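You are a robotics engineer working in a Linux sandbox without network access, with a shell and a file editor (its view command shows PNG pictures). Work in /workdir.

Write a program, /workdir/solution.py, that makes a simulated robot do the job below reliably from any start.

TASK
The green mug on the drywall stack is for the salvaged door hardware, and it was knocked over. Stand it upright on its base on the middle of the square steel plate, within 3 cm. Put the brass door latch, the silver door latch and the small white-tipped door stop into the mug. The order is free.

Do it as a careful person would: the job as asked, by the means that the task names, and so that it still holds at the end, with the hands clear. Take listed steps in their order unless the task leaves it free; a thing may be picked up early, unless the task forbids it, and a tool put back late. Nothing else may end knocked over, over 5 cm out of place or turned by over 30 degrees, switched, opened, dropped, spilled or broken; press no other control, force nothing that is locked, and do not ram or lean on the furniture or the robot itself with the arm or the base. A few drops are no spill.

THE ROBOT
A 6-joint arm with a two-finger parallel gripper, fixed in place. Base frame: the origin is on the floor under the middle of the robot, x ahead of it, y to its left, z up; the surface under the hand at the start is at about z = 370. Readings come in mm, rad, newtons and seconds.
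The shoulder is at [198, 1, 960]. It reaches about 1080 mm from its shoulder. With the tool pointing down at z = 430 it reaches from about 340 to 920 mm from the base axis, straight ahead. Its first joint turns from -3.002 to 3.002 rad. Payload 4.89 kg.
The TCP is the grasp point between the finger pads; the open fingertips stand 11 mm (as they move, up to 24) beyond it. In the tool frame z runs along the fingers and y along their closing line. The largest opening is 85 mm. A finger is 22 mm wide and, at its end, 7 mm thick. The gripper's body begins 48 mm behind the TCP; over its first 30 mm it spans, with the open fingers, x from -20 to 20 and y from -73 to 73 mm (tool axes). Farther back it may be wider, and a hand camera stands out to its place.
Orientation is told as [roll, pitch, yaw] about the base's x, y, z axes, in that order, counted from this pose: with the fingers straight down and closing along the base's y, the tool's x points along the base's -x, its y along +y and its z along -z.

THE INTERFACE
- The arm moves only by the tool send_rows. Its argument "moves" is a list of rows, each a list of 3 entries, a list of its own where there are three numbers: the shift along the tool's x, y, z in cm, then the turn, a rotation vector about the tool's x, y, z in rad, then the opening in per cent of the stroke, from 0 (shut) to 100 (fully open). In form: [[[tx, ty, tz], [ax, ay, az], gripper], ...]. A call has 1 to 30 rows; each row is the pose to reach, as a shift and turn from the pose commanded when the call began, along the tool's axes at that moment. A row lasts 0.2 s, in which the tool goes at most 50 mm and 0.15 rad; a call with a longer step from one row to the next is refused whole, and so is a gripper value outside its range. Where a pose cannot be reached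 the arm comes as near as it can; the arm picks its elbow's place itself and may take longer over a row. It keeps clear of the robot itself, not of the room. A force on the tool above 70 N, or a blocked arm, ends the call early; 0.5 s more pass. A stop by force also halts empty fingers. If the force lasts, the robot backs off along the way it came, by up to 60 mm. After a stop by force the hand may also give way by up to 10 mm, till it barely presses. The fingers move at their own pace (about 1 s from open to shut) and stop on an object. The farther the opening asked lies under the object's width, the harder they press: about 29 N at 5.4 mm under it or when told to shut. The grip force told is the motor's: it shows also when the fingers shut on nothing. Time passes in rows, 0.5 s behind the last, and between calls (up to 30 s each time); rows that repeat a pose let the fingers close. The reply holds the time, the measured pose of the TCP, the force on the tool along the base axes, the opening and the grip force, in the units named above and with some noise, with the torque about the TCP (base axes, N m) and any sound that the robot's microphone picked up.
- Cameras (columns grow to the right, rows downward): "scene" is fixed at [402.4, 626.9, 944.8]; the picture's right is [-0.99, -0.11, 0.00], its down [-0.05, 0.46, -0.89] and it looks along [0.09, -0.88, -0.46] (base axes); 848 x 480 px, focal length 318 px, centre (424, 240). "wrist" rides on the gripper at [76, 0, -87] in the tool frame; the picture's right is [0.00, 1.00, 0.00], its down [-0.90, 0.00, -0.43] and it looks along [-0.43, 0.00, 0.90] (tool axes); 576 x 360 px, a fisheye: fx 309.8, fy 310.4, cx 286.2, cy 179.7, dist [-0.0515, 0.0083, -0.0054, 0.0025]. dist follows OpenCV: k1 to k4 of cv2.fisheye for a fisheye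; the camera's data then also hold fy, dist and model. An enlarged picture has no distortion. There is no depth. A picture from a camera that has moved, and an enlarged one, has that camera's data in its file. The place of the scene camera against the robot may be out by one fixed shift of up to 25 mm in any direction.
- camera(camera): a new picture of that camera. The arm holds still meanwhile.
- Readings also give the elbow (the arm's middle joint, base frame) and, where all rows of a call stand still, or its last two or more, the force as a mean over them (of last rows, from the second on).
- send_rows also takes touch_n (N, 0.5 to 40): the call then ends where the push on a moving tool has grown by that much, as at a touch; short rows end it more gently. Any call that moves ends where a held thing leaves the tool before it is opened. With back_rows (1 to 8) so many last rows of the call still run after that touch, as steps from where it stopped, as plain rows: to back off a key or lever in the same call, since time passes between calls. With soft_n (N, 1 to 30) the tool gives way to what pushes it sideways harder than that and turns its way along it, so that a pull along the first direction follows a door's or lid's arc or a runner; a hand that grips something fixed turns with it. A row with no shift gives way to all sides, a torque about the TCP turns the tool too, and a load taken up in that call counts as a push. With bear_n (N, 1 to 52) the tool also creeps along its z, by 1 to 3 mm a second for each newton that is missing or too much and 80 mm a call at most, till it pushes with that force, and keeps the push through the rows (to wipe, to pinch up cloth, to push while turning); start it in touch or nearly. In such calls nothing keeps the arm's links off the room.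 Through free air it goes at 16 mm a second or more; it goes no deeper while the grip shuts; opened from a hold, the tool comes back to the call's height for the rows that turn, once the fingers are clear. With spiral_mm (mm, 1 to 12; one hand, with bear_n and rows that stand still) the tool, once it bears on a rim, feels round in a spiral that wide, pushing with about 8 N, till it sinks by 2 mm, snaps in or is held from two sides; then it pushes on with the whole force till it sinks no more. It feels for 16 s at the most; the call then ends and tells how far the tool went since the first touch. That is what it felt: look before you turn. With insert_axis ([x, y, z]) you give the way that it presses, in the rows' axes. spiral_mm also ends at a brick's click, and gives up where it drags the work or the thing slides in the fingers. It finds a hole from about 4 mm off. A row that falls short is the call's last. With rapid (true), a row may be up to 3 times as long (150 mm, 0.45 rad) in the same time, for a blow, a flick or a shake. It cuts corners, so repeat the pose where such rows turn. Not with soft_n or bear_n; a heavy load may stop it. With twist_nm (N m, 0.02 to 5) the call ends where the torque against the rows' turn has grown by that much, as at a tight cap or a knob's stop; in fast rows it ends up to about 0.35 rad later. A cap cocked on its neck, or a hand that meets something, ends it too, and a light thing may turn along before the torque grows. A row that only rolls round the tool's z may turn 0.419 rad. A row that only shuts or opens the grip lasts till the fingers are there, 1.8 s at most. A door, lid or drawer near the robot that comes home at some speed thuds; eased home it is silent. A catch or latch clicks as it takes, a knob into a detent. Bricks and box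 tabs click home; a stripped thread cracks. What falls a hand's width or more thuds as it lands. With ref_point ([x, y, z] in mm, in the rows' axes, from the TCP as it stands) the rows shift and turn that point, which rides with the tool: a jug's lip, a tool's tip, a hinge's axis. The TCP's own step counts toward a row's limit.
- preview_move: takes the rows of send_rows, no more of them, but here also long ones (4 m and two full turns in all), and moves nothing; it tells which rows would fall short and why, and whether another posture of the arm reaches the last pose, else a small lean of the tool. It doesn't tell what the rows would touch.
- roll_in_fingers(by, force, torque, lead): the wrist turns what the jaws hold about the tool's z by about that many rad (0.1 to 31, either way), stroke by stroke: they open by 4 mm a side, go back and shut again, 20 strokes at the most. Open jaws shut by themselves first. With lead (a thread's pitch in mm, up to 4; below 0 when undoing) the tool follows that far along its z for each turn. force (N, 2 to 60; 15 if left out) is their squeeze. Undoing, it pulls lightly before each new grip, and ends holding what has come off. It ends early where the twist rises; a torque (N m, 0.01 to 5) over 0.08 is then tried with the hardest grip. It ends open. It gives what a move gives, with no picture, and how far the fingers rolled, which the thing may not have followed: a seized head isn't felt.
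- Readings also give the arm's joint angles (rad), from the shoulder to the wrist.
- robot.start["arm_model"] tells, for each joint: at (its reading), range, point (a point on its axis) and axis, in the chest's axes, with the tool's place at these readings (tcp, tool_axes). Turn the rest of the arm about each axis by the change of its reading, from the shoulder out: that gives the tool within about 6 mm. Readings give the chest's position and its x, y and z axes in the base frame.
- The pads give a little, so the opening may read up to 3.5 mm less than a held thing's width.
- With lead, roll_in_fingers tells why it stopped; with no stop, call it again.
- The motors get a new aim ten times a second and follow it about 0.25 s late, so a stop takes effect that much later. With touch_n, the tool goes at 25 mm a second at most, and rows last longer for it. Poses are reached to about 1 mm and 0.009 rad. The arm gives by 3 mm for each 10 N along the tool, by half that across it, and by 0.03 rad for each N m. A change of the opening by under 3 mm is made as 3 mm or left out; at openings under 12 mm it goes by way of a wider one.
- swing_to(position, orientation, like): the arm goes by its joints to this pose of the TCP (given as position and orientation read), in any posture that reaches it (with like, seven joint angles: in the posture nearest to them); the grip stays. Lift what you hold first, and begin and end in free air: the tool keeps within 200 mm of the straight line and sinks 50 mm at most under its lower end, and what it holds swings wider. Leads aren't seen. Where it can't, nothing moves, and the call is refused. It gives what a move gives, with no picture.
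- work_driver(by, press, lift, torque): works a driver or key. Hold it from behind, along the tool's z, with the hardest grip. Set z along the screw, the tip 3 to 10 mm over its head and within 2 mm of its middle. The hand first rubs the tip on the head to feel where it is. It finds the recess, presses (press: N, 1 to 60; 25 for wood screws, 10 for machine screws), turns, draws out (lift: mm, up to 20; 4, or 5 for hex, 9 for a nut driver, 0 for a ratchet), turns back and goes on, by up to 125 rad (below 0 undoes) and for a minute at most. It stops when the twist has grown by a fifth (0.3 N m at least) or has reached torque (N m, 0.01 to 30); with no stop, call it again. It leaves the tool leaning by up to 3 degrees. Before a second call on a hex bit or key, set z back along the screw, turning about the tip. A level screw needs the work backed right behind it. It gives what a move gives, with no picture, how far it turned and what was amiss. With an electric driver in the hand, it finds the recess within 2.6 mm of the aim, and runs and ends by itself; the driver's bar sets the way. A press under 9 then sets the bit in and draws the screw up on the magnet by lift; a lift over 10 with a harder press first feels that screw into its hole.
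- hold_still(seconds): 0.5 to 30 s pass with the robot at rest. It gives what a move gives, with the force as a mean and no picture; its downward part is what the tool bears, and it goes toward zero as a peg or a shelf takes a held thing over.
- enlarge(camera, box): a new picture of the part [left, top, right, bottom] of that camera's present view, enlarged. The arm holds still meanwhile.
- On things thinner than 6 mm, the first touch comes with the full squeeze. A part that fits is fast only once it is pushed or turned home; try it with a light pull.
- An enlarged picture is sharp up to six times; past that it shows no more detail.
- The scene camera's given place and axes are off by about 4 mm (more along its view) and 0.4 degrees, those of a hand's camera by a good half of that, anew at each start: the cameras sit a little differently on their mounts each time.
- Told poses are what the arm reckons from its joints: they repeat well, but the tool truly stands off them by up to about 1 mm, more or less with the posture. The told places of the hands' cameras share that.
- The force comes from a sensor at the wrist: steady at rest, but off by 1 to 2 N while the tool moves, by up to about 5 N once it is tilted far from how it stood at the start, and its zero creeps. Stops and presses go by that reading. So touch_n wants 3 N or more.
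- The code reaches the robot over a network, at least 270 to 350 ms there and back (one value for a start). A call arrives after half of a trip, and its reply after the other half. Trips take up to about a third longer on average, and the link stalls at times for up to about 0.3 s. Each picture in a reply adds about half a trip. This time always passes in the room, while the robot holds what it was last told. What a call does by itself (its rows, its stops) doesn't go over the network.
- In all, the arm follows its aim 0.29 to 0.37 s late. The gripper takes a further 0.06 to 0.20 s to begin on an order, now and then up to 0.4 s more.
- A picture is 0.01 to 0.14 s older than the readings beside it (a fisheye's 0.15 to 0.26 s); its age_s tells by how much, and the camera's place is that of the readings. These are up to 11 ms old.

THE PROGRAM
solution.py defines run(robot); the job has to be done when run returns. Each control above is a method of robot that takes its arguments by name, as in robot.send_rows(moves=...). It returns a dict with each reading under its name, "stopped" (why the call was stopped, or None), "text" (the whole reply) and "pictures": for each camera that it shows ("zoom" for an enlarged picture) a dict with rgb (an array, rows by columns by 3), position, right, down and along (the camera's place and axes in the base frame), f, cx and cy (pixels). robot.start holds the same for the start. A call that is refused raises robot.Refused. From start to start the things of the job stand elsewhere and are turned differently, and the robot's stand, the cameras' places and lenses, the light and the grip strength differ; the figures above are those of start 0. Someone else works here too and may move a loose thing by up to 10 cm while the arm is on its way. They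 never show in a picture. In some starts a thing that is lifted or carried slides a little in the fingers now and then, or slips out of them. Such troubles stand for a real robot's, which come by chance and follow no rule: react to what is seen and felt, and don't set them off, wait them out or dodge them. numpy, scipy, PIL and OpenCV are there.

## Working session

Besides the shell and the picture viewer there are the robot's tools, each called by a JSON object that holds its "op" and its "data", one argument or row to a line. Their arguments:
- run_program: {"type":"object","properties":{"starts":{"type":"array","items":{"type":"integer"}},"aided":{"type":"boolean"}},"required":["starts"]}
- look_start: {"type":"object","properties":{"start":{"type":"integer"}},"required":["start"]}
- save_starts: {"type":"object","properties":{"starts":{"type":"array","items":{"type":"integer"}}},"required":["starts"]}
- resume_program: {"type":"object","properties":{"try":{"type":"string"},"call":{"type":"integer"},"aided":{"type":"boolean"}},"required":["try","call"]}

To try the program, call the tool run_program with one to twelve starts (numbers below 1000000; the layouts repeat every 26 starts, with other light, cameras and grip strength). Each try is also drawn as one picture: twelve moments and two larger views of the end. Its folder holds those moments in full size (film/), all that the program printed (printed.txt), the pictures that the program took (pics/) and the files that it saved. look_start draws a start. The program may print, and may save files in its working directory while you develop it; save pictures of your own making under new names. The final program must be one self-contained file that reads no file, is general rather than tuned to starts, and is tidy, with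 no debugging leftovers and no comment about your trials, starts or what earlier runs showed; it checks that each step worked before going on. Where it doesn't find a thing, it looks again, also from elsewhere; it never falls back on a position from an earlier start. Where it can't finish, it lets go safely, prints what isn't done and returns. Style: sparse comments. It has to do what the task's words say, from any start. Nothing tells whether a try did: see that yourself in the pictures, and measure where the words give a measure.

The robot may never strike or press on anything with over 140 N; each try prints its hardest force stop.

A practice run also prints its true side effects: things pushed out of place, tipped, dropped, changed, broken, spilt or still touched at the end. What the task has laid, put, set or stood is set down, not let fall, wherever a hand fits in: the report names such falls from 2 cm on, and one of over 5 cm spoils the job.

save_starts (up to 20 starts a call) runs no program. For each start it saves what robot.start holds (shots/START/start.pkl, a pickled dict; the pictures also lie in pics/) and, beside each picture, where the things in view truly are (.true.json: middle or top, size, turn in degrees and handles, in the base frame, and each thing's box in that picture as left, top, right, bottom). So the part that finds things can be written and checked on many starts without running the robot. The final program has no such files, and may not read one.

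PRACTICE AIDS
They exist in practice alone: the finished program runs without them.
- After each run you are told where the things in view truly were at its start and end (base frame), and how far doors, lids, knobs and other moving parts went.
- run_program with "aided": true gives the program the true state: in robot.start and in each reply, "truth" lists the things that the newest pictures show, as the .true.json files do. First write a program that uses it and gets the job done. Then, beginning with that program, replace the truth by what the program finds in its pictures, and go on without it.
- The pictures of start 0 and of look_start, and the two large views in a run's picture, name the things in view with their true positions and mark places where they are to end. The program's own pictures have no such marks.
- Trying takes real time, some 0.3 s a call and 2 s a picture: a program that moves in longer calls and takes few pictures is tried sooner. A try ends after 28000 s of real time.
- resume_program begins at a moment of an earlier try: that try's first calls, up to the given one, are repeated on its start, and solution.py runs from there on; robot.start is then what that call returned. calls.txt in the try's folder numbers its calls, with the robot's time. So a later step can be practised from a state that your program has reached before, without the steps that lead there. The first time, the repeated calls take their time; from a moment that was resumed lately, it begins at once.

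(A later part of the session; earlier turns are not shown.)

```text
truly, parts that move: carton flap turns from 88 (shut) to 0 (open) degrees: 0 at the start, 0 to 0 on the way, 0 at the end; carton side flap turns from 0 (shut) to 170 (open) degrees: 8 at the start, 8 to 8 on the way, 8 at the end
.0 tilt 0
[252]   fit18 door latch HELD 0.65 [673.7  33.3 520. ] z 95/166 err [ 0.7 -2.7  0. ] yaw 92.0 tilt 76
[252]   hold: seen-assumed [-1.7  0.8  2.2] 0.61 true-assumed [0.9 0.3 1.2] assumed tilt 166
[270]   rows {'touch_n': 4} off [-0.7 -0.6  1.4] 0.0 stopped in row 10: the force on the tool changed by as much as was ask [ 0.8 -1.8  1.9] w 21.9
[270] azimuth 180.0 height 2.24 planned 0.88 tool [ 0.  -0.3 -0.9]
[282]   fit19 mug  0.52 [672.5  43.5 417.5] z 0/0 err [-0.7  0.7  0.5] yaw 162.0 tilt 0
[282] inside changed 0.47 0.25 0.16 [('stop', [672.0, 63.0, 404.0], 0), ('latch', [674.0, 30.0, 414.0], 72)]
[287]   fit20 door latch  0.57 [ 641.4 -153.8  381.8] z 160/88 err [ 1.4  0.2 -0.2] yaw 160.0 tilt 1
[297]   fit21 door latch  0.62 [ 637.3 -156.5  381.8] z 160/88 err [-2.7 -2.5 -0.2] yaw 160.0 tilt 1
[319]   fit22 mug  0.56 [672.5  43.1 417.5] z 0/0 err [-0.7  0.3  0.5] yaw 162.0 tilt 0
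[326]   fit23 door latch HELD 0.66 [655.8  48.1 519.2] z -166/1 err [-0.2  0.1  0.2] yaw -84.0 tilt 90
[326]   hold: seen-assumed [-0.2  0.3 -0.2] 0.48 true-assumed [-0.2  0.2  0.1] assumed tilt 0
[343]   rows {'touch_n': 4} off [-0.   0.2 16.5] 0.0 stopped in row 8: the force on the tool changed by as much as was aske [ 2.8 -2.4  3.2] w 14.0
[343] azimuth 70.0 height 22.53 planned 6.0 tool [ 0.6 -0.2 -0.8]
[353]   fit24 mug  0.5 [672.3  43.4 417.5] z 0/0 err [-0.9  0.8  0.5] yaw 162.0 tilt 0
[353] inside changed 0.66 0.49 0.36 [('stop', [672.0, 63.0, 404.0], 0), ('latch', [661.0, 48.0, 433.0], 78), ('latch', [673.0, 34.0, 415.0], 77)]
[359]   fit25 steel plate  0.72 [ 986.6 -150.8  371.5] z 0/0 err [-0.4  1.2  0.5] yaw 38.0 tilt 0
[365]   fit26 mug  0.59 [671.7  43.4 417.5] z 0/0 err [-1.5  0.9  0.5] yaw 162.0 tilt 0
[365] off plate 369.95
[370]   fit27 mug  0.38 [673.8  42.7 417.5] z 0/0 err [0.6 0.2 0.5] yaw 162.0 tilt 0
[387]   fit28 mug HELD 0.0 [ 986.4 -151.1  460.2] z -91/0 err [-1.4  0.3  0.2] yaw 159.0 tilt 0
[387]   hold: seen-assumed [0. 0. 0.] 0.0 true-assumed [-1.1 -0.3  1. ] assumed tilt 0
[395]   rows {'touch_n': 4} off [0.1 0.2 8.4] 0.0 stopped in row 10: the force on the tool changed by as much as was ask [ 2.6 -1.2 -1. ] w 78.3
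[403]   fit29 mug  0.54 [ 987.8 -149.9  420.5] z 0/0 err [-0.1  0.5  0.5] yaw 159.0 tilt 0
[407]   fit30 steel plate  0.57 [ 987.7 -149.5  371.5] z 0/0 err [0.7 2.5 0.5] yaw 38.0 tilt 0
[411]   fit31 mug  0.54 [ 987.9 -149.9  420.5] z 0/0 err [0.  0.6 0.5] yaw 159.0 tilt 0
[411] off plate 0.42
[416] end real 812.42 cpu 33.27

start 5: the program ran to its end; ended at 435 s after 225 calls; force stops 0; side effects: none; picture: runs/019_start5/film.png
truly, at the start (base frame, mm): mug middle [655.0, -389.0, 401.0], turned 43.0 degrees; square steel cover middle [688.0, -257.0, 371.0], turned -178.0 degrees; door stop middle [383.0, -447.0, 397.0], turned -25.0 degrees; door latch middle [827.0, 63.0, 382.0], turned 51.0 degrees; door latch middle [463.0, -400.0, 382.0], turned 104.0 degrees
truly, at the end (base frame, mm): mug middle [692.0, -238.0, 420.0], turned 79.0 degrees; square steel cover middle [688.0, -257.0, 371.0], turned -178.0 degrees; door stop middle [696.0, -237.0, 407.0], turned -89.0 degrees; door latch middle [681.0, -245.0, 435.0], turned -52.0 degrees; door latch middle [685.0, -264.0, 418.0], turned 64.0 degrees; drywall screw box middle [700.0, -488.0, 412.0], turned 45.0 degrees
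, [673.0, -25.0, 404.0], 0), ('latch', [671.0, -58.0, 415.0], 74)]
[267]   fit22 door latch  0.57 [826.1  62.9 381.8] z 51/88 err [-0.9 -0.1 -0.2] yaw 51.0 tilt 1
[267] regrasp door latch
[273]   fit23 door latch  0.55 [825.7  61.1 381.8] z 51/88 err [-1.3 -1.9 -0.2] yaw 51.0 tilt 1
[294]   fit24 door latch HELD 0.0 [ 490.6 -433.2  421.3] z 10/88 err [-0.4 -0.2 -0.7] yaw 10.0 tilt 1
[294]   hold: seen-assumed [0. 0. 0.] 0.0 true-assumed [-0.5  0.2 -0.7] assumed tilt 88
[303]   rows {'touch_n': 4} off [0.5 0.2 7.9] 0.0 stopped in row 11: the force on the tool changed by as much as was ask [-0.8  0.   1.1] w 22.1
[312]   fit25 door latch  0.56 [ 492.8 -431.2  381.8] z 10/88 err [-0.2  0.8 -0.2] yaw 10.0 tilt 1
[318]   fit26 door latch  0.59 [ 492.3 -432.1  381.8] z 10/88 err [-0.7 -0.1 -0.2] yaw 10.0 tilt 1
[334]   fit27 mug  0.51 [671.7 -45.4 417.5] z 0/0 err [-0.3  0.3  0.5] yaw 99.0 tilt 0
[342]   fit28 door latch HELD 0.51 [657.3 -39.1 516. ] z -36/0 err [ 1.3 -0.1 -3. ] yaw 32.0 tilt 90
[342]   hold: seen-assumed [ 1.6 -0.1  3. ] 0.27 true-assumed [-0.6 -0.6  0.5] assumed tilt 0
[360]   rows {'touch_n': 4} off [-0.7  0.3 13.3] 0.0 stopped in row 10: the force on the tool changed by as much as was ask [-2.  -0.9  0.9] w 14.0
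[360] azimuth 70.0 height 19.28 planned 6.0 tool [ 0.7 -0.3 -0.6]
[371]   fit29 mug  0.5 [672.  -44.5 417.5] z 0/0 err [-0.4  1.2  0.5] yaw 99.0 tilt 0
[371] inside changed 0.65 0.46 0.34 [('stop', [673.0, -25.0, 404.0], 0), ('latch', [661.0, -38.0, 433.0], 80), ('latch', [671.0, -55.0, 415.0], 79)]
[376]   fit30 steel plate  0.65 [ 687.  -254.9  371.5] z 0/0 err [-1.   2.1  0.5] yaw -178.0 tilt 0
[381]   fit31 mug  0.48 [671.2 -44.5 417.5] z 0/0 err [-0.9  1.2  0.5] yaw 99.0 tilt 0
[381] off plate 210.94
[387]   fit32 mug  0.47 [672.5 -45.  417.5] z 0/0 err [0.3 0.8 0.5] yaw 99.0 tilt 0
[404]   fit33 mug HELD 0.0 [ 686.5 -255.3  460.7] z -60/0 err [-1.2  1.4  0.8] yaw 79.0 tilt 0
[404]   hold: seen-assumed [0. 0. 0.] 0.0 true-assumed [-1.1  0.3  1.6] assumed tilt 0
[412]   rows {'touch_n': 4} off [0.4 0.2 8.6] 0.01 stopped in row 11: the force on the tool changed by as much as was ask [-1.5 -0.2 -3. ] w 79.2
[421]   fit34 mug  0.45 [ 688.6 -254.7  420.5] z 0/0 err [-0.   2.   0.5] yaw 79.0 tilt 0
[426]   fit35 steel plate  0.61 [ 689.1 -255.8  371.5] z 0/0 err [1.1 1.2 0.5] yaw -178.0 tilt 0
[430]   fit36 mug  0.48 [ 688.6 -254.6  420.5] z 0/0 err [-0.   2.1  0.5] yaw 79.0 tilt 0
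[430] off plate 1.37
[435] end real 857.24 cpu 35.48

start 6: the program ran to its end; ended at 501 s after 274 calls; force stops 0; side effects: none; picture: runs/019_start6/film.png
truly, at the start (base frame, mm): mug middle [629.0, -363.0, 401.0], turned 43.0 degrees; square steel cover middle [827.0, -337.0, 371.0], turned 175.0 degrees; door stop middle [392.0, -387.0, 397.0], turned -180.0 degrees; door latch middle [762.0, -65.0, 382.0], turned -34.0 degrees; door latch middle [511.0, -468.0, 382.0], turned -160.0 degrees
truly, at the end (base frame, mm): mug middle [831.0, -320.0, 420.0], turned 79.0 degrees; square steel cover middle [827.0, -337.0, 371.0], turned 175.0 degrees; door stop middle [838.0, -320.0, 407.0], turned 124.0 degrees; door latch middle [826.0, -345.0, 418.0], turned 74.0 degrees; door latch middle [822.0, -326.0, 434.0], turned -103.0 degrees; drywall screw box middle [674.0, -462.0, 412.0], turned 45.0 degrees
fit26 door latch HELD 0.7 [ 624.3 -231.8  518.5] z 68/165 err [-0.7  1.2 -0.5] yaw 63.0 tilt 76
[338]   hold: seen-assumed [ 0.7 -0.6  1.2] 0.69 true-assumed [-0.2  0.5  1. ] assumed tilt 166
[356]   rows {'touch_n': 4} off [-0.1 -0.4  3.1] 0.01 stopped in row 11: the force on the tool changed by as much as was ask [ 0.1 -0.7  0.7] w 22.0
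[356] azimuth 180.0 height 2.12 planned -1.0 tool [-0.1 -0.3 -0.9]
[368]   fit27 mug  0.58 [ 626.3 -225.8  417.5] z 0/0 err [0.4 1.9 0.5] yaw 78.0 tilt 0
[368] inside changed 0.55 0.18 0.08 [('stop', [634.0, -210.0, 404.0], 0), ('latch', [622.0, -239.0, 414.0], 72)]
[374]   fit28 door latch  0.56 [ 512.  -466.1  381.8] z -160/88 err [ 1.   1.9 -0.2] yaw -160.0 tilt 1
[381]   fit29 door latch  0.65 [ 512.1 -464.9  381.8] z -160/88 err [ 1.1  3.1 -0.2] yaw -160.0 tilt 1
[401]   fit30 mug  0.58 [ 627.3 -226.8  417.5] z 0/0 err [1.7 0.9 0.5] yaw 78.0 tilt 0
[408]   fit31 door latch HELD 0.56 [ 611.8 -212.6  517. ] z -41/4 err [-1.2  2.4 -2. ] yaw -88.0 tilt 90
[408]   hold: seen-assumed [ 3.3  0.4 -1. ] 4.36 true-assumed [ 0.2 -0.6 -0.1] assumed tilt 0
[426]   rows {'touch_n': 4} off [-1.   0.4 14.6] 0.0 stopped in row 9: the force on the tool changed by as much as was aske [-1.9 -0.3  0.6] w 14.1
[426] azimuth 70.0 height 20.61 planned 6.0 tool [ 0.5 -0.5 -0.7]
[436]   fit32 mug  0.53 [ 626.2 -226.4  417.5] z 0/0 err [0.3 1.4 0.5] yaw 79.0 tilt 0
[436] inside changed 0.76 0.59 0.43 [('stop', [636.0, -210.0, 404.0], 0), ('latch', [624.0, -235.0, 415.0], 82), ('latch', [620.0, -216.0, 431.0], 85)]
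[441]   fit33 steel plate  0.7 [ 826.9 -336.1  371.5] z 0/0 err [-0.1  0.9  0.5] yaw 175.0 tilt 0
[447]   fit34 mug  0.48 [ 626.4 -226.1  417.5] z 0/0 err [0.7 1.7 0.5] yaw 79.0 tilt 0
[447] off plate 228.76
[453]   fit35 mug  0.49 [ 625.7 -226.7  417.5] z 0/0 err [0.2 0.9 0.5] yaw 79.0 tilt 0
[469]   fit36 mug HELD 0.0 [ 826.3 -336.5  460.8] z 152/0 err [-0.3  2.2  0.8] yaw 79.0 tilt 0
[469]   hold: seen-assumed [0. 0. 0.] 0.0 true-assumed [-1.3 -0.8  1.8] assumed tilt 0
[478]   rows {'touch_n': 4} off [ 0.4 -0.1  8.3] 0.0 stopped in row 11: the force on the tool changed by as much as was ask [-0.5 -0.7 -1.9] w 79.2
[487]   fit37 mug  0.45 [ 828.1 -336.3  420.5] z 0/0 err [0.4 2.4 0.5] yaw 79.0 tilt 0
[492]   fit38 steel plate  0.77 [ 828.5 -335.6  371.5] z 0/0 err [1.5 1.4 0.5] yaw 175.0 tilt 0
[496]   fit39 mug  0.45 [ 828.  -336.1  420.5] z 0/0 err [0.3 2.7 0.5] yaw 79.0 tilt 0
[496] off plate 0.65
[501] end real 960.27 cpu 46.9

start 7: the program ran to its end; ended at 417 s after 212 calls; force stops 0; side effects: none; picture: runs/019_start7/film.png
truly, at the start (base frame, mm): mug middle [678.0, 590.0, 401.0], turned 133.0 degrees; square steel cover middle [529.0, 829.0, 371.0], turned 113.0 degrees; door stop middle [841.0, 477.0, 397.0], turned -12.0 degrees; door latch middle [395.0, 356.0, 382.0], turned 113.0 degrees; door latch middle [544.0, 368.0, 382.0], turned -129.0 degrees
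truly, at the end (base frame, mm): mug middle [512.0, 822.0, 420.0], turned -161.0 degrees; square steel cover middle [529.0, 829.0, 371.0], turned 113.0 degrees; door stop middle [510.0, 830.0, 407.0], turned 107.0 degrees; door latch middle [539.0, 828.0, 418.0], turned 176.0 degrees; door latch middle [523.0, 817.0, 436.0], turned 52.0 degrees; drywall screw middle [709.0, 869.0, 373.0], turned 79.0 degrees; carton flap middle [747.0, 1097.0, 583.0], turned to 0.0 degrees (shut 88.0, open 0.0); drywall screw box middle [776.0, 635.0, 412.0], turned 135.0 degrees
truly, parts that move: bit case lid turns from 0 (shut) to 120 (open) degrees: -0 at the start, -0 to -0 on the way, -0 at the end; carton flap turns from 88 (shut) to 0 (open) degrees: 0 at the start, 0 to 0 on the way, 0 at the end; carton side flap turns from 0 (shut) to 170 (open) degrees: 8 at the start, 8 to 8 on the way, 8 at the end
.0 tilt 0
[249]   fit18 door latch HELD 0.64 [352.8 535.3 518.2] z 152/165 err [ 1.8 -0.7 -1.8] yaw 150.0 tilt 76
[249]   hold: seen-assumed [-0.9  1.2  2.6] 0.96 true-assumed [0.3 1.  0.3] assumed tilt 166
[268]   rows {'touch_n': 4} off [0.2 0.7 2.8] 0.0 stopped in row 11: the force on the tool changed by as much as was ask [0.3 1.  0.6] w 22.0
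[268] azimuth 180.0 height 1.82 planned -1.0 tool [ 0.3 -0.1 -0.9]
[280]   fit19 mug  0.52 [344.3 539.5 417.5] z 0/0 err [-1.6 -1.4  0.5] yaw 175.0 tilt 0
[280] inside changed 0.46 0.21 0.13 [('stop', [328.0, 550.0, 404.0], 0), ('latch', [357.0, 534.0, 415.0], 72)]
[285]   fit20 door latch  0.47 [543.6 368.  381.8] z -129/88 err [-0.4  0.  -0.2] yaw -129.0 tilt 1
[295]   fit21 door latch  0.53 [545.6 365.9 381.8] z -129/88 err [ 1.6 -2.1 -0.2] yaw -129.0 tilt 1
[317]   fit22 mug  0.54 [344.3 538.5 417.5] z 0/0 err [-1.6 -1.8  0.5] yaw 175.0 tilt 0
[324]   fit23 door latch HELD 0.59 [328.9 525.  516.4] z 43/6 err [-3.1 -3.  -3.6] yaw -65.0 tilt 90
[324]   hold: seen-assumed [ 3.6  0.2 -0.4] 5.58 true-assumed [-1.8  0.4  1.1] assumed tilt 0
[342]   rows {'touch_n': 4} off [-1.   0.  13.3] 0.0 stopped in row 10: the force on the tool changed by as much as was ask [-0.4  1.7  0.5] w 14.0
[342] azimuth 70.0 height 19.28 planned 6.0 tool [ 0.5  0.5 -0.7]
[353]   fit24 mug  0.53 [344.3 539.2 417.5] z 0/0 err [-1.5 -0.5  0.5] yaw 175.0 tilt 0
[353] inside changed 0.76 0.6 0.4 [('stop', [328.0, 550.0, 404.0], 0), ('latch', [353.0, 536.0, 415.0], 79), ('latch', [335.0, 533.0, 433.0], 81)]
[359]   fit25 steel plate  0.72 [527.7 826.2 371.5] z 0/0 err [-1.3 -2.8  0.5] yaw 113.0 tilt 0
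[365]   fit26 mug  0.43 [343.7 538.6 417.5] z 0/0 err [-2.2 -2.1  0.5] yaw 175.0 tilt 0
[365] off plate 341.41
[370]   fit27 mug  0.48 [344.9 539.5 417.5] z 0/0 err [-1.  -1.1  0.5] yaw 175.0 tilt 0
[387]   fit28 mug HELD 0.0 [527.  826.8 462. ] z -120/0 err [-1.9 -2.7 -0. ] yaw -161.0 tilt 0
[387]   hold: seen-assumed [0. 0. 0.] 0.0 true-assumed [-2.8 -0.2  1.8] assumed tilt 0
[396]   rows {'touch_n': 4} off [ 0.5 -0.   7.7] 0.01 stopped in row 11: the force on the tool changed by as much as was ask [ 0.   1.3 -1.8] w 79.2
[403]   fit29 mug  0.46 [528.2 826.6 420.5] z 0/0 err [-1.7 -1.8  0.5] yaw -161.0 tilt 0
[408]   fit30 steel plate  0.58 [528.4 827.9 371.5] z 0/0 err [-0.6 -1.1  0.5] yaw 113.0 tilt 0
[412]   fit31 mug  0.45 [528.3 826.5 420.5] z 0/0 err [-1.6 -1.9  0.5] yaw -161.0 tilt 0
[412] off plate 1.42
[417] end real 788.99 cpu 30.85

start 8: the program ran to its end; ended at 765 s after 376 calls; force stops 0; side effects: none; picture: runs/019_start8/film.png
truly, at the start (base frame, mm): mug middle [748.0, -182.0, 401.0], turned 88.0 degrees; square steel cover middle [1013.0, 1.0, 371.0], turned 87.0 degrees; door stop middle [684.0, -478.0, 397.0], turned -60.0 degrees; door latch middle [463.0, 251.0, 382.0], turned -67.0 degrees; door latch middle [441.0, -405.0, 382.0], turned -110.0 degrees
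truly, at the end (base frame, mm): mug middle [998.0, 13.0, 420.0], turned 139.0 degrees; square steel cover middle [1013.0, 1.0, 371.0], turned 87.0 degrees; door stop middle [1007.0, 16.0, 407.0], turned -106.0 degrees; door latch middle [998.0, 2.0, 436.0], turned -1.0 degrees; door latch middle [1012.0, -11.0, 418.0], turned 92.0 degrees; drywall screw box middle [850.0, -220.0, 412.0], turned 90.0 degrees; drywall screw middle [1166.0, 63.0, 373.0], turned 34.0 degrees
truly, parts that move: bit case lid turns from 0 (shut) to 120 (open) degrees: -0 at the start, -0 to -0 on the way, -0 at the end; carton flap turns from 88 (shut) to 0 (open) degrees: 0 at the start, 0 to 0 on the way, 0 at the end
t 0
[605]   fit40 door latch HELD 0.7 [668.6  -3.6 521.3] z 70/166 err [ 0.6  0.4 -0.7] yaw 71.0 tilt 77
[605]   hold: seen-assumed [ 1.3 -0.1 -1.2] 0.36 true-assumed [ 0.4 -0.4 -1.7] assumed tilt 166
[623]   rows {'touch_n': 4} off [ 0.  -0.6  5.7] 0.0 stopped in row 11: the force on the tool changed by as much as was ask [ 0.1 -0.4  1.2] w 22.0
[623] azimuth 160.0 height 4.71 planned -1.0 tool [-0.1 -0.3 -0.9]
[636]   fit41 mug  0.6 [670.8   1.2 417.5] z 0/0 err [0.7 1.4 0.5] yaw 117.0 tilt 0
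[636] inside changed 0.64 0.36 0.22 [('stop', [672.0, 16.0, 404.0], 0), ('latch', [666.0, -11.0, 416.0], 73)]
[641]   fit42 door latch  0.57 [ 623.9 -226.1  381.8] z -80/88 err [-1.1  0.9 -0.2] yaw -80.0 tilt 1
[647]   fit43 door latch  0.66 [ 625.  -225.7  381.8] z -80/88 err [-0.   1.3 -0.2] yaw -80.0 tilt 1
[664]   fit44 mug  0.54 [670.6   0.7 417.5] z 0/0 err [-0.1  0.6  0.5] yaw 117.0 tilt 0
[671]   fit45 door latch HELD 0.53 [654.5   6.2 517.4] z 124/1 err [ 1.5 -0.8 -2.6] yaw 44.0 tilt 90
[671]   hold: seen-assumed [-0.2  0.1  1.6] 0.75 true-assumed [-1.4  0.3 -1.3] assumed tilt 0
[689]   rows {'touch_n': 4} off [-0.9 -0.  15.6] 0.01 stopped in row 8: the force on the tool changed by as much as was aske [-1.4  3.1 -0.5] w 14.0
[689] azimuth 70.0 height 21.6 planned 6.0 tool [ 0.6 -0.2 -0.8]
[700]   fit46 mug  0.58 [670.4   0.9 417.5] z 0/0 err [-0.7  0.6  0.5] yaw 117.0 tilt 0
[700] inside changed 0.7 0.51 0.34 [('stop', [672.0, 17.0, 404.0], 0), ('latch', [658.0, 7.0, 433.0], 76), ('latch', [666.0, -10.0, 415.0], 76)]
[706]   fit47 steel plate  0.69 [1011.7    1.   371.5] z 0/0 err [-1.3  0.   0.5] yaw 87.0 tilt 0
[712]   fit48 mug  0.54 [670.2   1.  417.5] z 0/0 err [-0.7  0.8  0.5] yaw 117.0 tilt 0
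[712] off plate 341.51
[717]   fit49 mug  0.5 [670.9   1.5 417.5] z 0/0 err [0.1 1.3 0.5] yaw 117.0 tilt 0
[734]   fit50 mug HELD 0.0 [1011.7    0.7  460.8] z -52/0 err [-0.8 -0.1  0.9] yaw 139.0 tilt 0
[734]   hold: seen-assumed [0. 0. 0.] 0.0 true-assumed [-0.2  0.1  1.2] assumed tilt 0
[743]   rows {'touch_n': 4} off [-0.  -0.1  8.4] 0.0 stopped in row 11: the force on the tool changed by as much as was ask [-0.4  1.4 -3.2] w 79.2
[751]   fit51 mug  0.48 [1011.5    0.6  420.5] z 0/0 err [-1.  -0.1  0.5] yaw 139.0 tilt 0
[756]   fit52 steel plate  0.51 [1012.5    2.   371.5] z 0/0 err [-0.5  1.   0.5] yaw 87.0 tilt 0
[760]   fit53 mug  0.47 [1011.3    0.4  420.5] z 0/0 err [-1.2 -0.3  0.5] yaw 139.0 tilt 0
[760] off plate 2.01
[765] end real 1462.06 cpu 55.22

start 9: the program ran to its end; ended at 1169 s after 632 calls; force stops 0; side effects: none; picture: runs/019_start9/film.png
truly, at the start (base frame, mm): mug middle [789.0, -594.0, 401.0], turned 43.0 degrees; square steel cover middle [870.0, -462.0, 371.0], turned 17.0 degrees; door stop middle [622.0, -607.0, 397.0], turned 160.0 degrees; door latch middle [818.0, -268.0, 382.0], turned -42.0 degrees; door latch middle [544.0, -619.0, 382.0], turned 131.0 degrees
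truly, at the end (base frame, mm): mug middle [881.0, -449.0, 420.0], turned 49.0 degrees; square steel cover middle [870.0, -462.0, 371.0], turned 18.0 degrees; door stop middle [882.0, -448.0, 407.0], turned 114.0 degrees; door latch middle [864.0, -470.0, 418.0], turned 50.0 degrees; door latch middle [865.0, -451.0, 436.0], turned -79.0 degrees; drywall screw box middle [834.0, -693.0, 412.0], turned 45.0 degrees
truly, parts that move: bit case lid turns from 0 (shut) to 120 (open) degrees: -0 at the start, -0 to -0 on the way, -0 at the end
LD 0.54 [ 563.5 -325.6  518.9] z 57/169 err [ 1.5 -2.6  0.9] yaw 54.0 tilt 80
[996]   hold: seen-assumed [-3.7  2.2  4. ] 3.53 true-assumed [-2.  -0.4  4.2] assumed tilt 166
[1015]   rows {'touch_n': 4} off [-0.5 -0.7  2.2] 0.0 stopped in row 10: the force on the tool changed by as much as was ask [-0.2 -0.7  0.2] w 21.8
[1015] azimuth 180.0 height 3.03 planned 0.88 tool [-0.2 -0.3 -0.9]
[1027]   fit71 mug  0.57 [ 568.1 -313.4  417.5] z 0/0 err [3.2 1.  0.5] yaw 56.0 tilt 0
[1027] inside changed 0.5 0.28 0.18 [('stop', [577.0, -298.0, 404.0], 0), ('latch', [559.0, -326.0, 414.0], 72)]
[1032]   fit72 door latch  0.53 [ 546.9 -619.6  381.8] z 131/88 err [ 2.9 -0.6 -0.2] yaw 131.0 tilt 1
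[1043]   fit73 door latch  0.57 [ 542.5 -621.   381.8] z 131/88 err [-1.5 -2.  -0.2] yaw 131.0 tilt 1
[1066]   fit74 mug  0.62 [ 567.9 -314.1  417.5] z 0/0 err [2.6 0.6 0.5] yaw 56.0 tilt 0
[1074]   fit75 door latch HELD 0.61 [ 559.3 -301.4  519.4] z 130/3 err [ 2.3 -0.4 -0.6] yaw 147.0 tilt 92
[1074]   hold: seen-assumed [-2.   0.5  1.4] 2.61 true-assumed [-1.5 -1.2 -0.3] assumed tilt 0
[1092]   rows {'touch_n': 4} off [ 0.4 -0.1 15.3] 0.0 stopped in row 9: the force on the tool changed by as much as was aske [ 0.7 -1.   0.9] w 14.1
[1092] azimuth 70.0 height 21.29 planned 6.0 tool [ 0.4 -0.5 -0.8]
[1102]   fit76 mug  0.58 [ 567.9 -313.2  417.5] z 0/0 err [3.  1.3 0.5] yaw 56.0 tilt 0
[1102] inside changed 0.74 0.57 0.41 [('stop', [577.0, -298.0, 404.0], 0), ('latch', [562.0, -322.0, 415.0], 79), ('latch', [560.0, -303.0, 433.0], 80)]
[1108]   fit77 steel plate  0.73 [ 871.7 -459.8  371.5] z 0/0 err [1.7 2.2 0.5] yaw 17.0 tilt 0
[1114]   fit78 mug  0.52 [ 567.5 -313.4  417.5] z 0/0 err [1.7 1.7 0.5] yaw 56.0 tilt 0
[1114] off plate 337.6
[1121]   fit79 mug  0.64 [ 566.9 -312.7  417.5] z 0/0 err [-0.3  3.2  0.5] yaw 56.0 tilt 0
[1138]   fit80 mug HELD 0.0 [ 872.2 -460.   461.4] z -170/0 err [3.4 3.6 3.4] yaw 49.0 tilt 0
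[1138]   hold: seen-assumed [0. 0. 0.] 0.0 true-assumed [ 5.2 -2.9  0.7] assumed tilt 0
[1146]   rows {'touch_n': 4} off [ 0.1 -0.4 10.9] 0.0 stopped in row 8: the force on the tool changed by as much as was aske [-0.5 -1.  -2.1] w 79.2
[1155]   fit81 mug  0.52 [ 871.4 -460.5  420.5] z 0/0 err [2.6 3.  0.5] yaw 49.0 tilt 0
[1160]   fit82 steel plate  0.63 [ 872.6 -458.7  371.5] z 0/0 err [2.6 3.3 0.5] yaw 18.0 tilt 0
[1164]   fit83 mug  0.51 [ 871.3 -460.1  420.5] z 0/0 err [2.5 3.4 0.5] yaw 49.0 tilt 0
[1164] off plate 1.94
[1169] end real 2132.06 cpu 158.49

start 10: the program ran to its end; ended at 409 s after 207 calls; force stops 0; side effects: none; picture: runs/019_start10/film.png
truly, at the start (base frame, mm): mug middle [548.0, -582.0, 401.0], turned 43.0 degrees; square steel cover middle [735.0, -393.0, 371.0], turned -9.0 degrees; door stop middle [330.0, -569.0, 397.0], turned 69.0 degrees; door latch middle [537.0, -139.0, 382.0], turned 162.0 degrees; door latch middle [384.0, -732.0, 382.0], turned -151.0 degrees
truly, at the end (base frame, mm): mug middle [734.0, -376.0, 420.0], turned 89.0 degrees; square steel cover middle [735.0, -393.0, 371.0], turned -9.0 degrees; door stop middle [743.0, -376.0, 407.0], turned 10.0 degrees; door latch middle [731.0, -401.0, 418.0], turned 62.0 degrees; door latch middle [726.0, -383.0, 436.0], turned -60.0 degrees; drywall screw box middle [592.0, -680.0, 412.0], turned 45.0 degrees
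truly, parts that move: bit case lid turns from 0 (shut) to 120 (open) degrees: -0 at the start, -0 to -0 on the way, -0 at the end
.6 -0.2] yaw 162.0 tilt 1
[239]   fit19 mug  0.59 [ 508.4 -421.1  417.5] z 0/0 err [-0.1  0.1  0.5] yaw 73.0 tilt 0
[247]   fit20 door latch HELD 0.51 [ 499.7 -427.4  520.1] z 46/165 err [-4.3 -0.4  0.1] yaw 46.0 tilt 76
[247]   hold: seen-assumed [-3.3 -2.4  1.8] 1.03 true-assumed [-0.2  0.4  0.8] assumed tilt 166
[266] azimuth 180.0 height 3.26 planned 2.75 tool [-0.2 -0.2 -0.9]
[276]   fit21 mug  0.46 [ 508.  -421.   417.5] z 0/0 err [-1.   0.3  0.5] yaw 73.0 tilt 0
[276] inside changed 0.54 0.28 0.19 [('stop', [521.0, -407.0, 404.0], 0), ('latch', [501.0, -430.0, 414.0], 69)]
[282]   fit22 door latch  0.56 [ 383.9 -731.9  381.8] z -151/88 err [-0.1  0.1 -0.2] yaw -151.0 tilt 1
[290]   fit23 door latch  0.63 [ 380.4 -731.3  381.8] z -150/88 err [-3.6  0.7 -0.2] yaw -151.0 tilt 1
[310]   fit24 mug  0.62 [ 508.6 -421.7  417.5] z 0/0 err [ 0.2 -0.5  0.5] yaw 73.0 tilt 0
[317]   fit25 door latch HELD 0.49 [ 499.7 -406.4  519.4] z 100/1 err [-1.3 -0.4  0.4] yaw 51.0 tilt 90
[317]   hold: seen-assumed [-0.  -1.9  0.3] 1.02 true-assumed [ 0.2 -0.5  0.7] assumed tilt 0
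[335]   rows {'touch_n': 4} off [ 0.3  0.8 17.6] 0.01 stopped in row 8: the force on the tool changed by as much as was aske [-0.3 -0.4  1. ] w 14.1
[335] azimuth 70.0 height 23.59 planned 6.0 tool [ 0.3 -0.6 -0.8]
[346]   fit26 mug  0.44 [ 508.  -420.7  417.5] z 0/0 err [-1.   0.6  0.5] yaw 73.0 tilt 0
[346] inside changed 0.71 0.59 0.45 [('stop', [521.0, -407.0, 404.0], 0), ('latch', [501.0, -430.0, 414.0], 70), ('latch', [502.0, -412.0, 435.0], 77)]
[351]   fit27 steel plate  0.68 [ 733.4 -393.4  371.5] z 0/0 err [-1.6 -0.4  0.5] yaw -9.0 tilt 0
[356]   fit28 mug  0.51 [ 507.6 -420.6  417.5] z 0/0 err [-1.   0.6  0.5] yaw 73.0 tilt 0
[356] off plate 227.36
[362]   fit29 mug  0.48 [ 507.1 -422.2  417.5] z 0/0 err [-1.3 -1.   0.5] yaw 73.0 tilt 0
[378]   fit30 mug HELD 0.0 [ 733.5 -393.7  460.4] z 67/0 err [-0.4  1.3  0.3] yaw 89.0 tilt 0
[378]   hold: seen-assumed [0. 0. 0.] 0.0 true-assumed [-0.9 -0.5  0.9] assumed tilt 0
[387]   rows {'touch_n': 4} off [-0.   0.1  8.5] 0.01 stopped in row 11: the force on the tool changed by as much as was ask [-0.5 -0.8 -1.6] w 79.0
[395]   fit31 mug  0.49 [ 732.9 -393.7  420.5] z 0/0 err [-1.1  1.3  0.5] yaw 89.0 tilt 0
[400]   fit32 steel plate  0.55 [ 733.3 -393.3  371.5] z 0/0 err [-1.7 -0.3  0.5] yaw -9.0 tilt 0
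[404]   fit33 mug  0.49 [ 732.8 -393.8  420.5] z 0/0 err [-1.2  1.2  0.5] yaw 89.0 tilt 0
[404] off plate 0.63
[409] end real 802.23 cpu 35.05

start 11: the program ran to its end; ended at 799 s after 430 calls; force stops 0; side effects: none; picture: runs/019_start11/film.png
truly, at the start (base frame, mm): mug middle [721.0, -455.0, 401.0], turned 43.0 degrees; square steel cover middle [894.0, -180.0, 371.0], turned 66.0 degrees; door stop middle [483.0, -565.0, 397.0], turned 169.0 degrees; door latch middle [699.0, -37.0, 382.0], turned 135.0 degrees; door latch middle [333.0, -432.0, 382.0], turned -103.0 degrees
truly, at the end (base frame, mm): mug middle [896.0, -161.0, 420.0], turned 88.0 degrees; square steel cover middle [894.0, -180.0, 371.0], turned 66.0 degrees; door stop middle [899.0, -159.0, 407.0], turned 120.0 degrees; door latch middle [887.0, -171.0, 436.0], turned -36.0 degrees; door latch middle [894.0, -189.0, 418.0], turned 76.0 degrees
truly, parts that move: bit case lid turns from 0 (shut) to 120 (open) degrees: -0 at the start, -0 to -0 on the way, -0 at the end
25.   417.5] z 0/0 err [4.3 3.3 0.5] yaw 74.0 tilt 0
[650]   fit44 door latch  0.55 [669.9 -24.7 381.8] z 124/88 err [ 1.9  1.3 -0.2] yaw 124.0 tilt 1
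[658]   fit45 steel plate  0.77 [ 895.3 -177.6  371.5] z 0/0 err [1.3 2.4 0.5] yaw 66.0 tilt 0
[658] survey [('mug', [630.0, -225.0, 418.0]), ('steel plate', [895.0, -178.0, 372.0]), ('door stop', None), ('door latch', None), ('door latch', [670.0, -25.0, 382.0])] filled 2
[665]   fit46 mug  0.62 [ 628.6 -225.4  417.5] z 0/0 err [3.5 2.7 0.5] yaw 74.0 tilt 0
[665] inside changed 0.0 0.0 0.0 [('stop', [635.0, -208.0, 404.0], 0), ('latch', [621.0, -239.0, 415.0], 72)]
[670]   fit47 door latch  0.61 [669.7 -25.2 381.8] z 124/88 err [ 1.7  0.8 -0.2] yaw 124.0 tilt 1
[678]   fit48 door latch  0.64 [668.  -28.5 381.8] z 124/88 err [-0.  -2.5 -0.2] yaw 124.0 tilt 1
[698]   fit49 mug  0.61 [ 628.4 -226.6  417.5] z 0/0 err [2.9 1.6 0.5] yaw 74.0 tilt 0
[705]   fit50 door latch HELD 0.39 [ 618.1 -213.6  517.1] z 162/1 err [ 3.1 -0.6 -1.9] yaw -114.0 tilt 90
[705]   hold: seen-assumed [0.5 1.7 2.9] 0.77 true-assumed [ 0.5  0.1 -0.3] assumed tilt 0
[724]   rows {'touch_n': 4} off [-0.6  0.1 14.7] 0.01 stopped in row 9: the force on the tool changed by as much as was aske [ 2.2 -0.2  1.2] w 14.0
[724] azimuth 70.0 height 20.7 planned 6.0 tool [ 0.5 -0.4 -0.8]
[734]   fit51 mug  0.58 [ 628.5 -225.5  417.5] z 0/0 err [2.2 3.  0.5] yaw 74.0 tilt 0
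[734] inside changed 0.66 0.53 0.35 [('stop', [635.0, -208.0, 404.0], 0), ('latch', [620.0, -217.0, 433.0], 78), ('latch', [623.0, -236.0, 415.0], 78)]
[740]   fit52 steel plate  0.76 [ 894.8 -177.9  371.5] z 0/0 err [0.8 2.1 0.5] yaw 66.0 tilt 0
[745]   fit53 mug  0.48 [ 628.4 -225.8  417.5] z 0/0 err [2.4 2.5 0.5] yaw 74.0 tilt 0
[745] off plate 270.75
[752]   fit54 mug  0.51 [ 628.8 -227.4  417.5] z 0/0 err [2.7 0.9 0.5] yaw 74.0 tilt 0
[768]   fit55 mug HELD 0.0 [ 894.5 -178.   460.1] z -69/0 err [-0.5  2.   5.2] yaw 88.0 tilt 1
[768]   hold: seen-assumed [0. 0. 0.] 0.0 true-assumed [ 1.2 -0.9  5.4] assumed tilt 0
[776]   rows {'touch_n': 4} off [ 0.2  0.1 12.7] 0.01 stopped in row 6: the force on the tool changed by as much as was aske [ 2.2 -0.4 -2.4] w 79.2
[785]   fit56 mug  0.42 [ 897.  -177.6  420.5] z 0/0 err [1.7 2.4 0.5] yaw 88.0 tilt 0
[790]   fit57 steel plate  0.7 [ 895.  -177.5  371.5] z 0/0 err [1.  2.5 0.5] yaw 66.0 tilt 0
[794]   fit58 mug  0.42 [ 896.8 -177.7  420.5] z 0/0 err [1.5 2.3 0.5] yaw 88.0 tilt 0
[794] off plate 1.85
[799] end real 1453.03 cpu 80.11

start 12: the program ran to its end; ended at 453 s after 233 calls; force stops 0; side effects: none; picture: runs/019_start12/film.png
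truly, at the start (base frame, mm): mug middle [698.0, -150.0, 401.0], turned 88.0 degrees; square steel cover middle [967.0, 171.0, 371.0], turned 9.0 degrees; door stop middle [657.0, -300.0, 397.0], turned -80.0 degrees; door latch middle [347.0, 182.0, 382.0], turned -23.0 degrees; door latch middle [558.0, -300.0, 382.0], turned -147.0 degrees
truly, at the end (base frame, mm): mug middle [956.0, 185.0, 420.0], turned 129.0 degrees; square steel cover middle [967.0, 171.0, 371.0], turned 9.0 degrees; door stop middle [962.0, 191.0, 407.0], turned -140.0 degrees; door latch middle [970.0, 163.0, 418.0], turned 106.0 degrees; door latch middle [954.0, 173.0, 436.0], turned -10.0 degrees; drywall screw middle [1116.0, 213.0, 373.0], turned 34.0 degrees; carton flap middle [1304.0, 348.0, 583.0], turned to 0.0 degrees (shut 88.0, open 0.0)
truly, parts that move: bit case lid turns from 0 (shut) to 120 (open) degrees: -0 at the start, -0 to -0 on the way, -0 at the end; carton flap turns from 88 (shut) to 0 (open) degrees: 0 at the start, 0 to 0 on the way, 0 at the end
 123.0 tilt 0
[289]   fit23 door latch HELD 0.7 [663.3 101.4 518.8] z 100/165 err [ 1.3 -2.6 -0.2] yaw 100.0 tilt 76
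[289]   hold: seen-assumed [-1.5  1.1  2.7] 1.14 true-assumed [0.9 0.2 1.5] assumed tilt 166
[308]   rows {'touch_n': 4} off [-0.7  0.2  3. ] 0.01 stopped in row 11: the force on the tool changed by as much as was ask [-0.5  0.3  1.2] w 22.1
[308] azimuth 180.0 height 1.99 planned -1.0 tool [ 0.1 -0.3 -0.9]
[320]   fit24 mug  0.56 [661.  110.8 417.5] z 0/0 err [-0.9  0.4  0.5] yaw 123.0 tilt 0
[320] inside changed 0.57 0.25 0.13 [('stop', [658.0, 131.0, 404.0], 0), ('latch', [663.0, 99.0, 414.0], 71)]
[326]   fit25 door latch  0.6 [ 559.5 -300.1  381.8] z -148/88 err [ 1.5 -0.1 -0.2] yaw -147.0 tilt 1
[334]   fit26 door latch  0.66 [ 559.  -303.   381.8] z -148/88 err [ 1.  -3.  -0.2] yaw -147.0 tilt 1
[354]   fit27 mug  0.58 [661.4 110.1 417.5] z 0/0 err [-0.1 -0.   0.5] yaw 123.0 tilt 0
[361]   fit28 door latch HELD 0.52 [643.4 113.1 518.6] z 170/0 err [ 0.4  0.1 -1.4] yaw 38.0 tilt 89
[361]   hold: seen-assumed [ 0.3 -0.1  0.1] 0.59 true-assumed [-0.6 -0.4 -1. ] assumed tilt 0
[379]   rows {'touch_n': 4} off [ 0.  -0.2 16. ] 0.0 stopped in row 8: the force on the tool changed by as much as was aske [0.4 0.1 0.3] w 14.0
[379] azimuth 70.0 height 22.02 planned 6.0 tool [ 0.6 -0.1 -0.8]
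[390]   fit29 mug  0.55 [661.1 110.8 417.5] z 0/0 err [-0.8  0.4  0.5] yaw 123.0 tilt 0
[390] inside changed 0.73 0.57 0.36 [('stop', [658.0, 131.0, 404.0], 0), ('latch', [663.0, 103.0, 415.0], 77), ('latch', [648.0, 114.0, 433.0], 79)]
[395]   fit30 steel plate  0.72 [966.4 170.9 371.5] z 0/0 err [-0.6 -0.1  0.5] yaw 9.0 tilt 0
[401]   fit31 mug  0.52 [660.7 110.5 417.5] z 0/0 err [-1.   0.2  0.5] yaw 123.0 tilt 0
[401] off plate 311.63
[406]   fit32 mug  0.57 [662.3 109.9 417.5] z 0/0 err [ 0.9 -0.3  0.5] yaw 123.0 tilt 0
[423]   fit33 mug HELD 0.0 [965.8 170.9 460.7] z -10/0 err [-0.4  0.5 -0.3] yaw 129.0 tilt 0
[423]   hold: seen-assumed [0. 0. 0.] 0.0 true-assumed [-0.5 -0.4  0. ] assumed tilt 0
[432]   rows {'touch_n': 4} off [0.5 0.3 8.3] 0.0 stopped in row 11: the force on the tool changed by as much as was ask [ 1.  -0.6 -1.7] w 79.2
[440]   fit34 mug  0.47 [967.1 170.7 420.5] z 0/0 err [-1.1  0.3  0.5] yaw 129.0 tilt 0
[444]   fit35 steel plate  0.67 [968.3 169.9 371.5] z 0/0 err [ 1.3 -1.1  0.5] yaw 9.0 tilt 0
[448]   fit36 mug  0.47 [967.1 170.8 420.5] z 0/0 err [-1.1  0.4  0.5] yaw 129.0 tilt 0
[448] off plate 1.5
[453] end real 854.76 cpu 32.61
```

```bash
cd /workdir
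cp -r src /tmp/src_019; cp solution.py /tmp/sol_019.py
for s in 0 3 6 8 9 11; do echo "== $s"; grep -E "Trouble|regrasp|azimuth|no track|preview|left the|slipped" runs/019_start$s/printed.txt | cut -c1-130 | uniq | head -24; done
```

```text
== 0
[162]   rows {} off [-106.5 -412.9  -48.6] 0.82 stopped in row 7: the held thing left the tool; the commanded pose is  [-0.5 -0.3 
Trouble: the door stop slipped out of the fingers
[299] regrasp door stop
Trouble: can't get a useful hold on the door stop
[432] regrasp door stop
Trouble: can't get a useful hold on the door stop
Trouble: the mug isn't where it was
Trouble: didn't find the mug
[685] regrasp door stop
Trouble: can't get a useful hold on the door stop
[817] regrasp door stop
Trouble: can't get a useful hold on the door stop
[952] regrasp door stop
Trouble: can't get a useful hold on the door stop
[1093] regrasp door stop
Trouble: can't get a useful hold on the door stop
[1187] regrasp door stop
Trouble: can't get a useful hold on the door stop
[1330] regrasp door stop
Trouble: can't get a useful hold on the door stop
[1423] regrasp door stop
Trouble: can't get a useful hold on the door stop
[1517] regrasp door stop
Trouble: can't get a useful hold on the door stop
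== 3
[164]   rows {} off [  -9.7 -211.2  -23.5] 0.4 stopped in row 16: the held thing left the tool; the commanded pose is [ 0.4 -0.7 -
Trouble: the door stop slipped out of the fingers
[253] regrasp door stop
[342] azimuth 0.0 height 7.18 planned 7.0 tool [-0.   0.1 -1. ]
[357] regrasp door latch
Trouble: the door latch isn't where it was
[449] regrasp door latch
[513]   rows {} off [  35.5 -160.8  -73.2] 0.66 stopped in row 7: the held thing left the tool; the commanded pose is  [-0.6  1.6 
Trouble: the door latch slipped out of the fingers
[590] regrasp door latch
[613]   rows {} off [ 0.2  0.5 -0.1] 0.0 stopped in row 6: the held thing left the tool; the commanded pose is  [-0.5  0.3  0.1] w
Trouble: the door latch slipped out of the fingers
[694] regrasp door latch
[787] azimuth 180.0 height 1.05 planned -1.0 tool [-0.  -0.4 -0.9]
[833]   rows {} off [-14.9 -28.7  -3.4] 0.16 stopped in row 23: the held thing left the tool; the commanded pose is [ 0.6  0.  -0.
Trouble: the door latch slipped out of the fingers
[949] azimuth 70.0 height 19.67 planned 6.0 tool [ 0.6 -0.2 -0.8]
== 6
[183] azimuth 0.0 height 7.22 planned 7.0 tool [ 0.   0.1 -1. ]
Trouble: the door latch isn't where it was
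[356] azimuth 180.0 height 2.12 planned -1.0 tool [-0.1 -0.3 -0.9]
[426] azimuth 70.0 height 20.61 planned 6.0 tool [ 0.5 -0.5 -0.7]
== 8
[200] azimuth 0.0 height 6.85 planned 7.0 tool [ 0.  0. -1.]
[265] azimuth 180.0 height 39.8 planned -1.0 tool [-0.  -0.4 -0.9]
[299] azimuth 160.0 height 39.93 planned 0.87 tool [-0.1 -0.4 -0.9]
[332] azimuth -160.0 height 40.22 planned 0.88 tool [ 0.1 -0.4 -0.9]
[366] azimuth 90.0 height 53.42 planned 0.87 tool [-0.4  0.  -0.9]
[397] azimuth -90.0 height 53.77 planned 4.62 tool [ 0.4  0.  -0.9]
[424] azimuth 0.0 height 55.12 planned 2.75 tool [-0.   0.4 -0.9]
Trouble: found no room for the door latch in the mug
[585] azimuth 180.0 height 39.59 planned -1.0 tool [-0.  -0.4 -0.9]
[623] azimuth 160.0 height 4.71 planned -1.0 tool [-0.1 -0.3 -0.9]
[689] azimuth 70.0 height 21.6 planned 6.0 tool [ 0.6 -0.2 -0.8]
== 9
[159]   rows {} off [  55.9 -221.2   -4.3] 0.32 stopped in row 10: the held thing left the tool; the commanded pose is [-0.2 -1.  
Trouble: the door stop slipped out of the fingers
[248] regrasp door stop
[267]   rows {} off [ 0.3  0.4 -0.9] 0.0 stopped in row 7: the held thing left the tool; the commanded pose is  [-0.2 -0.6 -0.2] w
Trouble: the door stop slipped out of the fingers
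[361] regrasp door stop
[423]   rows {} off [-0.2  0.5 -3. ] 0.0 stopped in row 7: the held thing left the tool; the commanded pose is  [-0.3 -0.4 -0.2] w
Trouble: the door stop slipped out of the fingers
[557] azimuth 0.0 height 5.38 planned 5.25 tool [ 0.  0. -1.]
Trouble: the door latch isn't where it was
Trouble: missed the door latch
[777] regrasp door latch
Trouble: the door latch isn't where it was
Trouble: didn't find the mug
[1015] azimuth 180.0 height 3.03 planned 0.88 tool [-0.2 -0.3 -0.9]
[1092] azimuth 70.0 height 21.29 planned 6.0 tool [ 0.4 -0.5 -0.8]
== 11
[190] azimuth 0.0 height 6.7 planned 7.0 tool [ 0.  0. -1.]
[207] regrasp door latch
[224]   rows {} off [ 0.3 -0.1  0.6] 0.0 stopped in row 8: the held thing left the tool; the commanded pose is  [-0.7 -0.8 -0.5] w
Trouble: the door latch slipped out of the fingers
[331]   rows {} off [ 0.3 -0.1  0.5] 0.0 stopped in row 7: the held thing left the tool; the commanded pose is  [ 1.8  0.4 -1. ] w
Trouble: the door latch slipped out of the fingers
[478] azimuth 180.0 height 2.1 planned -1.0 tool [-0.1 -0.3 -1. ]
[515]   rows {} off [ 0.3 -0.  -3. ] 0.0 stopped in row 7: the held thing left the tool; the commanded pose is  [ 1.3  0.1 -0.4] w
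Trouble: the door latch slipped out of the fingers
[602]   rows {} off [ 49.3 116.2 -81.8] 1.76 stopped in row 6: the held thing left the tool; the commanded pose is  [ 1.1  0.2 -0.
Trouble: the door latch slipped out of the fingers
[724] azimuth 70.0 height 20.7 planned 6.0 tool [ 0.5 -0.4 -0.8]
```

```bash
cd /workdir; f(){ grep -B$3 -A1 -m$4 "$2" runs/019_start$1/printed.txt | grep -v survey | cut -c1-150; echo; }; f 0 "mug isn't where" 2 1; f 0 "didn't find the mug" 1 1; f 9 "missed" 2 1; f 9 "didn't find the mug" 4 1;  f 6 "isn't where" 2 1; grep -E "stop " runs/019_start8/printed.txt | head -3 | cut -c1-150; sed -n '/^\[200\]/,/^\[265\]/p' runs/019_start8/printed.txt | cut -c1-160 | grep -E "HELD|hold|inside"
```

```text
[515]   fit41 mug  0.53 [672.1  35.4 417.5] z 0/0 err [-1.1  1.2  0.5] yaw 99.0 tilt 0
[521]   fit42 mug  -0.04 [683.9  45.6 417.5] z 0/0 
Trouble: the mug isn't where it was
Trouble: didn't find the mug

Trouble: the mug isn't where it was
Trouble: didn't find the mug
[588]   fit43 mug  0.55 [630.2   1.8 417.5] z 0/0 err [-1.9  0.6  0.5] yaw 99.0 tilt 0

[670]   fit49 door latch  0.62 [ 819.1 -264.7  381.8] z -42/88 err [ 1.1  3.3 -0.2] yaw -42.0 tilt 1
[680]   fit50 door latch  0.52 [ 814.6 -266.5  381.8] z -42/88 err [-3.4  1.5 -0.2] yaw -42.0 tilt 1
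Trouble: missed the door latch
[733]   fit51 mug  0.5 [ 567.4 -312.4  417.5] z 0/0 err [1.7 2.5 0.5] yaw 56.0 tilt 0

[807]   rows {'touch_n': 4} off [0.8 0.1 7.2] 0.0 stopped in row 11: the force on the tool changed by as much as was ask [ 0.6 -1.2  0.8] w 21.8
[815]   fit59 door latch  0.6 [ 685.1 -119.6  381.8] z -30/88 err [ 0.1  2.4 -0.2] yaw -30.0 tilt 1
[826]   fit60 door latch  0.47 [ 680.1 -122.   381.8] z -30/88 err [-4.9  0.  -0.2] yaw -30.0 tilt 1
Trouble: the door latch isn't where it was
Trouble: didn't find the mug
[892]   fit61 mug  0.5 [ 567.4 -312.3  417.5] z 0/0 err [1.8 2.6 0.5] yaw 56.0 tilt 0

[199]   fit15 door latch  0.64 [761.4 -63.6 381.8] z -34/88 err [-0.6  1.4 -0.2] yaw -34.0 tilt 1
[209]   fit16 door latch  -0.04 [765.6 -75.9 381.8] z -35/88 
Trouble: the door latch isn't where it was
[243]   fit17 mug  0.48 [ 626.8 -224.5  417.5] z 0/0 err [2.  2.3 0.5] yaw 79.0 tilt 0

[71]   fit4 door stop  0.54 [ 683.6 -477.9  397. ] z 0/0 err [-0.4  0.1  0. ] yaw -60.0 tilt 0
[153]   fit11 door stop  0.6 [ 683.7 -477.6  397. ] z 0/0 err [-0.3  0.4  0. ] yaw -60.0 tilt 0
[158]   fit12 door stop  0.57 [ 683.9 -477.5  397. ] z 0/0 err [-0.1  0.5  0. ] yaw -60.0 tilt 0
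[211] inside changed 0.34 0.15 0.12 [('stop', [670.0, 15.0, 404.0], 0)]
[252]   fit18 door latch HELD 0.75 [671.   -4.6 519. ] z 90/165 err [-0.   0.4 -1. ] yaw 90.0 tilt 76
[252]   hold: seen-assumed [0.7 0.5 0.3] 1.15 true-assumed [-0.1  0.5 -0.5] assumed tilt 166
```

```bash
cd /workdir; awk '$2>519 && $2<556' runs/019_start0/calls.txt | tr '\n' ';' | cut -c1-900; echo; awk '$2>824 && $2<860' runs/019_start9/calls.txt | tr '\n' ';' | cut -c1-700; echo; sed -n '/^\[733\]/,/^\[777\]/p' runs/019_start9/printed.txt | grep latch | head -2 | cut -c1-140; grep -h "lens" runs/019*/printed.txt runs/016*/printed.txt| tr '\n' ' '; ls runs/019_start0/pics | wc -l
```

```text
298 521.4 s send_rows;299 522.7 s hold_still;300 523.0 s enlarge;301 524.7 s send_rows;302 528.0 s send_rows;303 528.4 s preview_move;304 532.8 s send_rows;305 533.1 s camera;306 533.7 s preview_move;307 536.9 s send_rows;308 537.3 s camera;309 537.8 s preview_move;310 540.6 s send_rows;311 541.0 s camera;312 541.5 s preview_move;313 544.3 s send_rows;314 544.8 s camera;315 545.3 s preview_move;316 548.1 s send_rows;317 548.5 s camera;318 549.1 s preview_move;319 551.9 s send_rows;320 552.2 s camera;321 552.8 s preview_move;322 555.6 s send_rows;

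456 825.5 s send_rows;457 826.9 s hold_still;458 827.2 s enlarge;459 828.9 s send_rows;460 832.1 s send_rows;461 832.5 s preview_move;462 838.3 s send_rows;463 841.9 s send_rows;464 842.3 s camera;465 842.8 s preview_move;466 845.6 s send_rows;467 846.0 s camera;468 846.6 s preview_move;469 849.4 s send_rows;470 849.8 s camera;471 850.4 s preview_move;472 853.2 s send_rows;473 853.6 s camera;474 854.2 s preview_move;475 857.0 s send_rows;476 857.4 s camera;477 857.9 s preview_move;

[744]   fit52 door latch  0.37 [ 546.7 -618.6  381.8] z 131/88 err [ 2.7  0.4 -0.2] yaw 131.0 tilt 1
[756]   fit53 door latch  0.54 [ 858.1 -344.   381.8] z -42/88 err [ 0.1  4.  -0.2] yaw -42.0 tilt 1
[0] lens 0.69 [ 0.9  1.3 -3.2] [0] lens 0.7 [-2.8 -1.8 -1.2] [0] lens 0.66 [-2.8  0.3  3.4] [0] lens 0.77 [-2.   3.2  1.1] [0] lens 0.71 [-0.2  2.4  0. ] [0] lens 0.73 [-2.9  1.3 -0.2] [0] lens 0.75 [-0.4  1.2 -0.7] [0] lens 0.69 [ 5.1 -0.1 -1.7] [0] lens 0.7 [ 1.9  0.1 -0.5] [0] lens 0.69 [ 2.4  0.5 -2. ] [0] lens 0.74 [0.7 1.5 2.1] [0] lens 0.71 [-1.1  1.5 -0.5] [0] lens 0.65 [ 3.4  2.8 -4. ] 770
```

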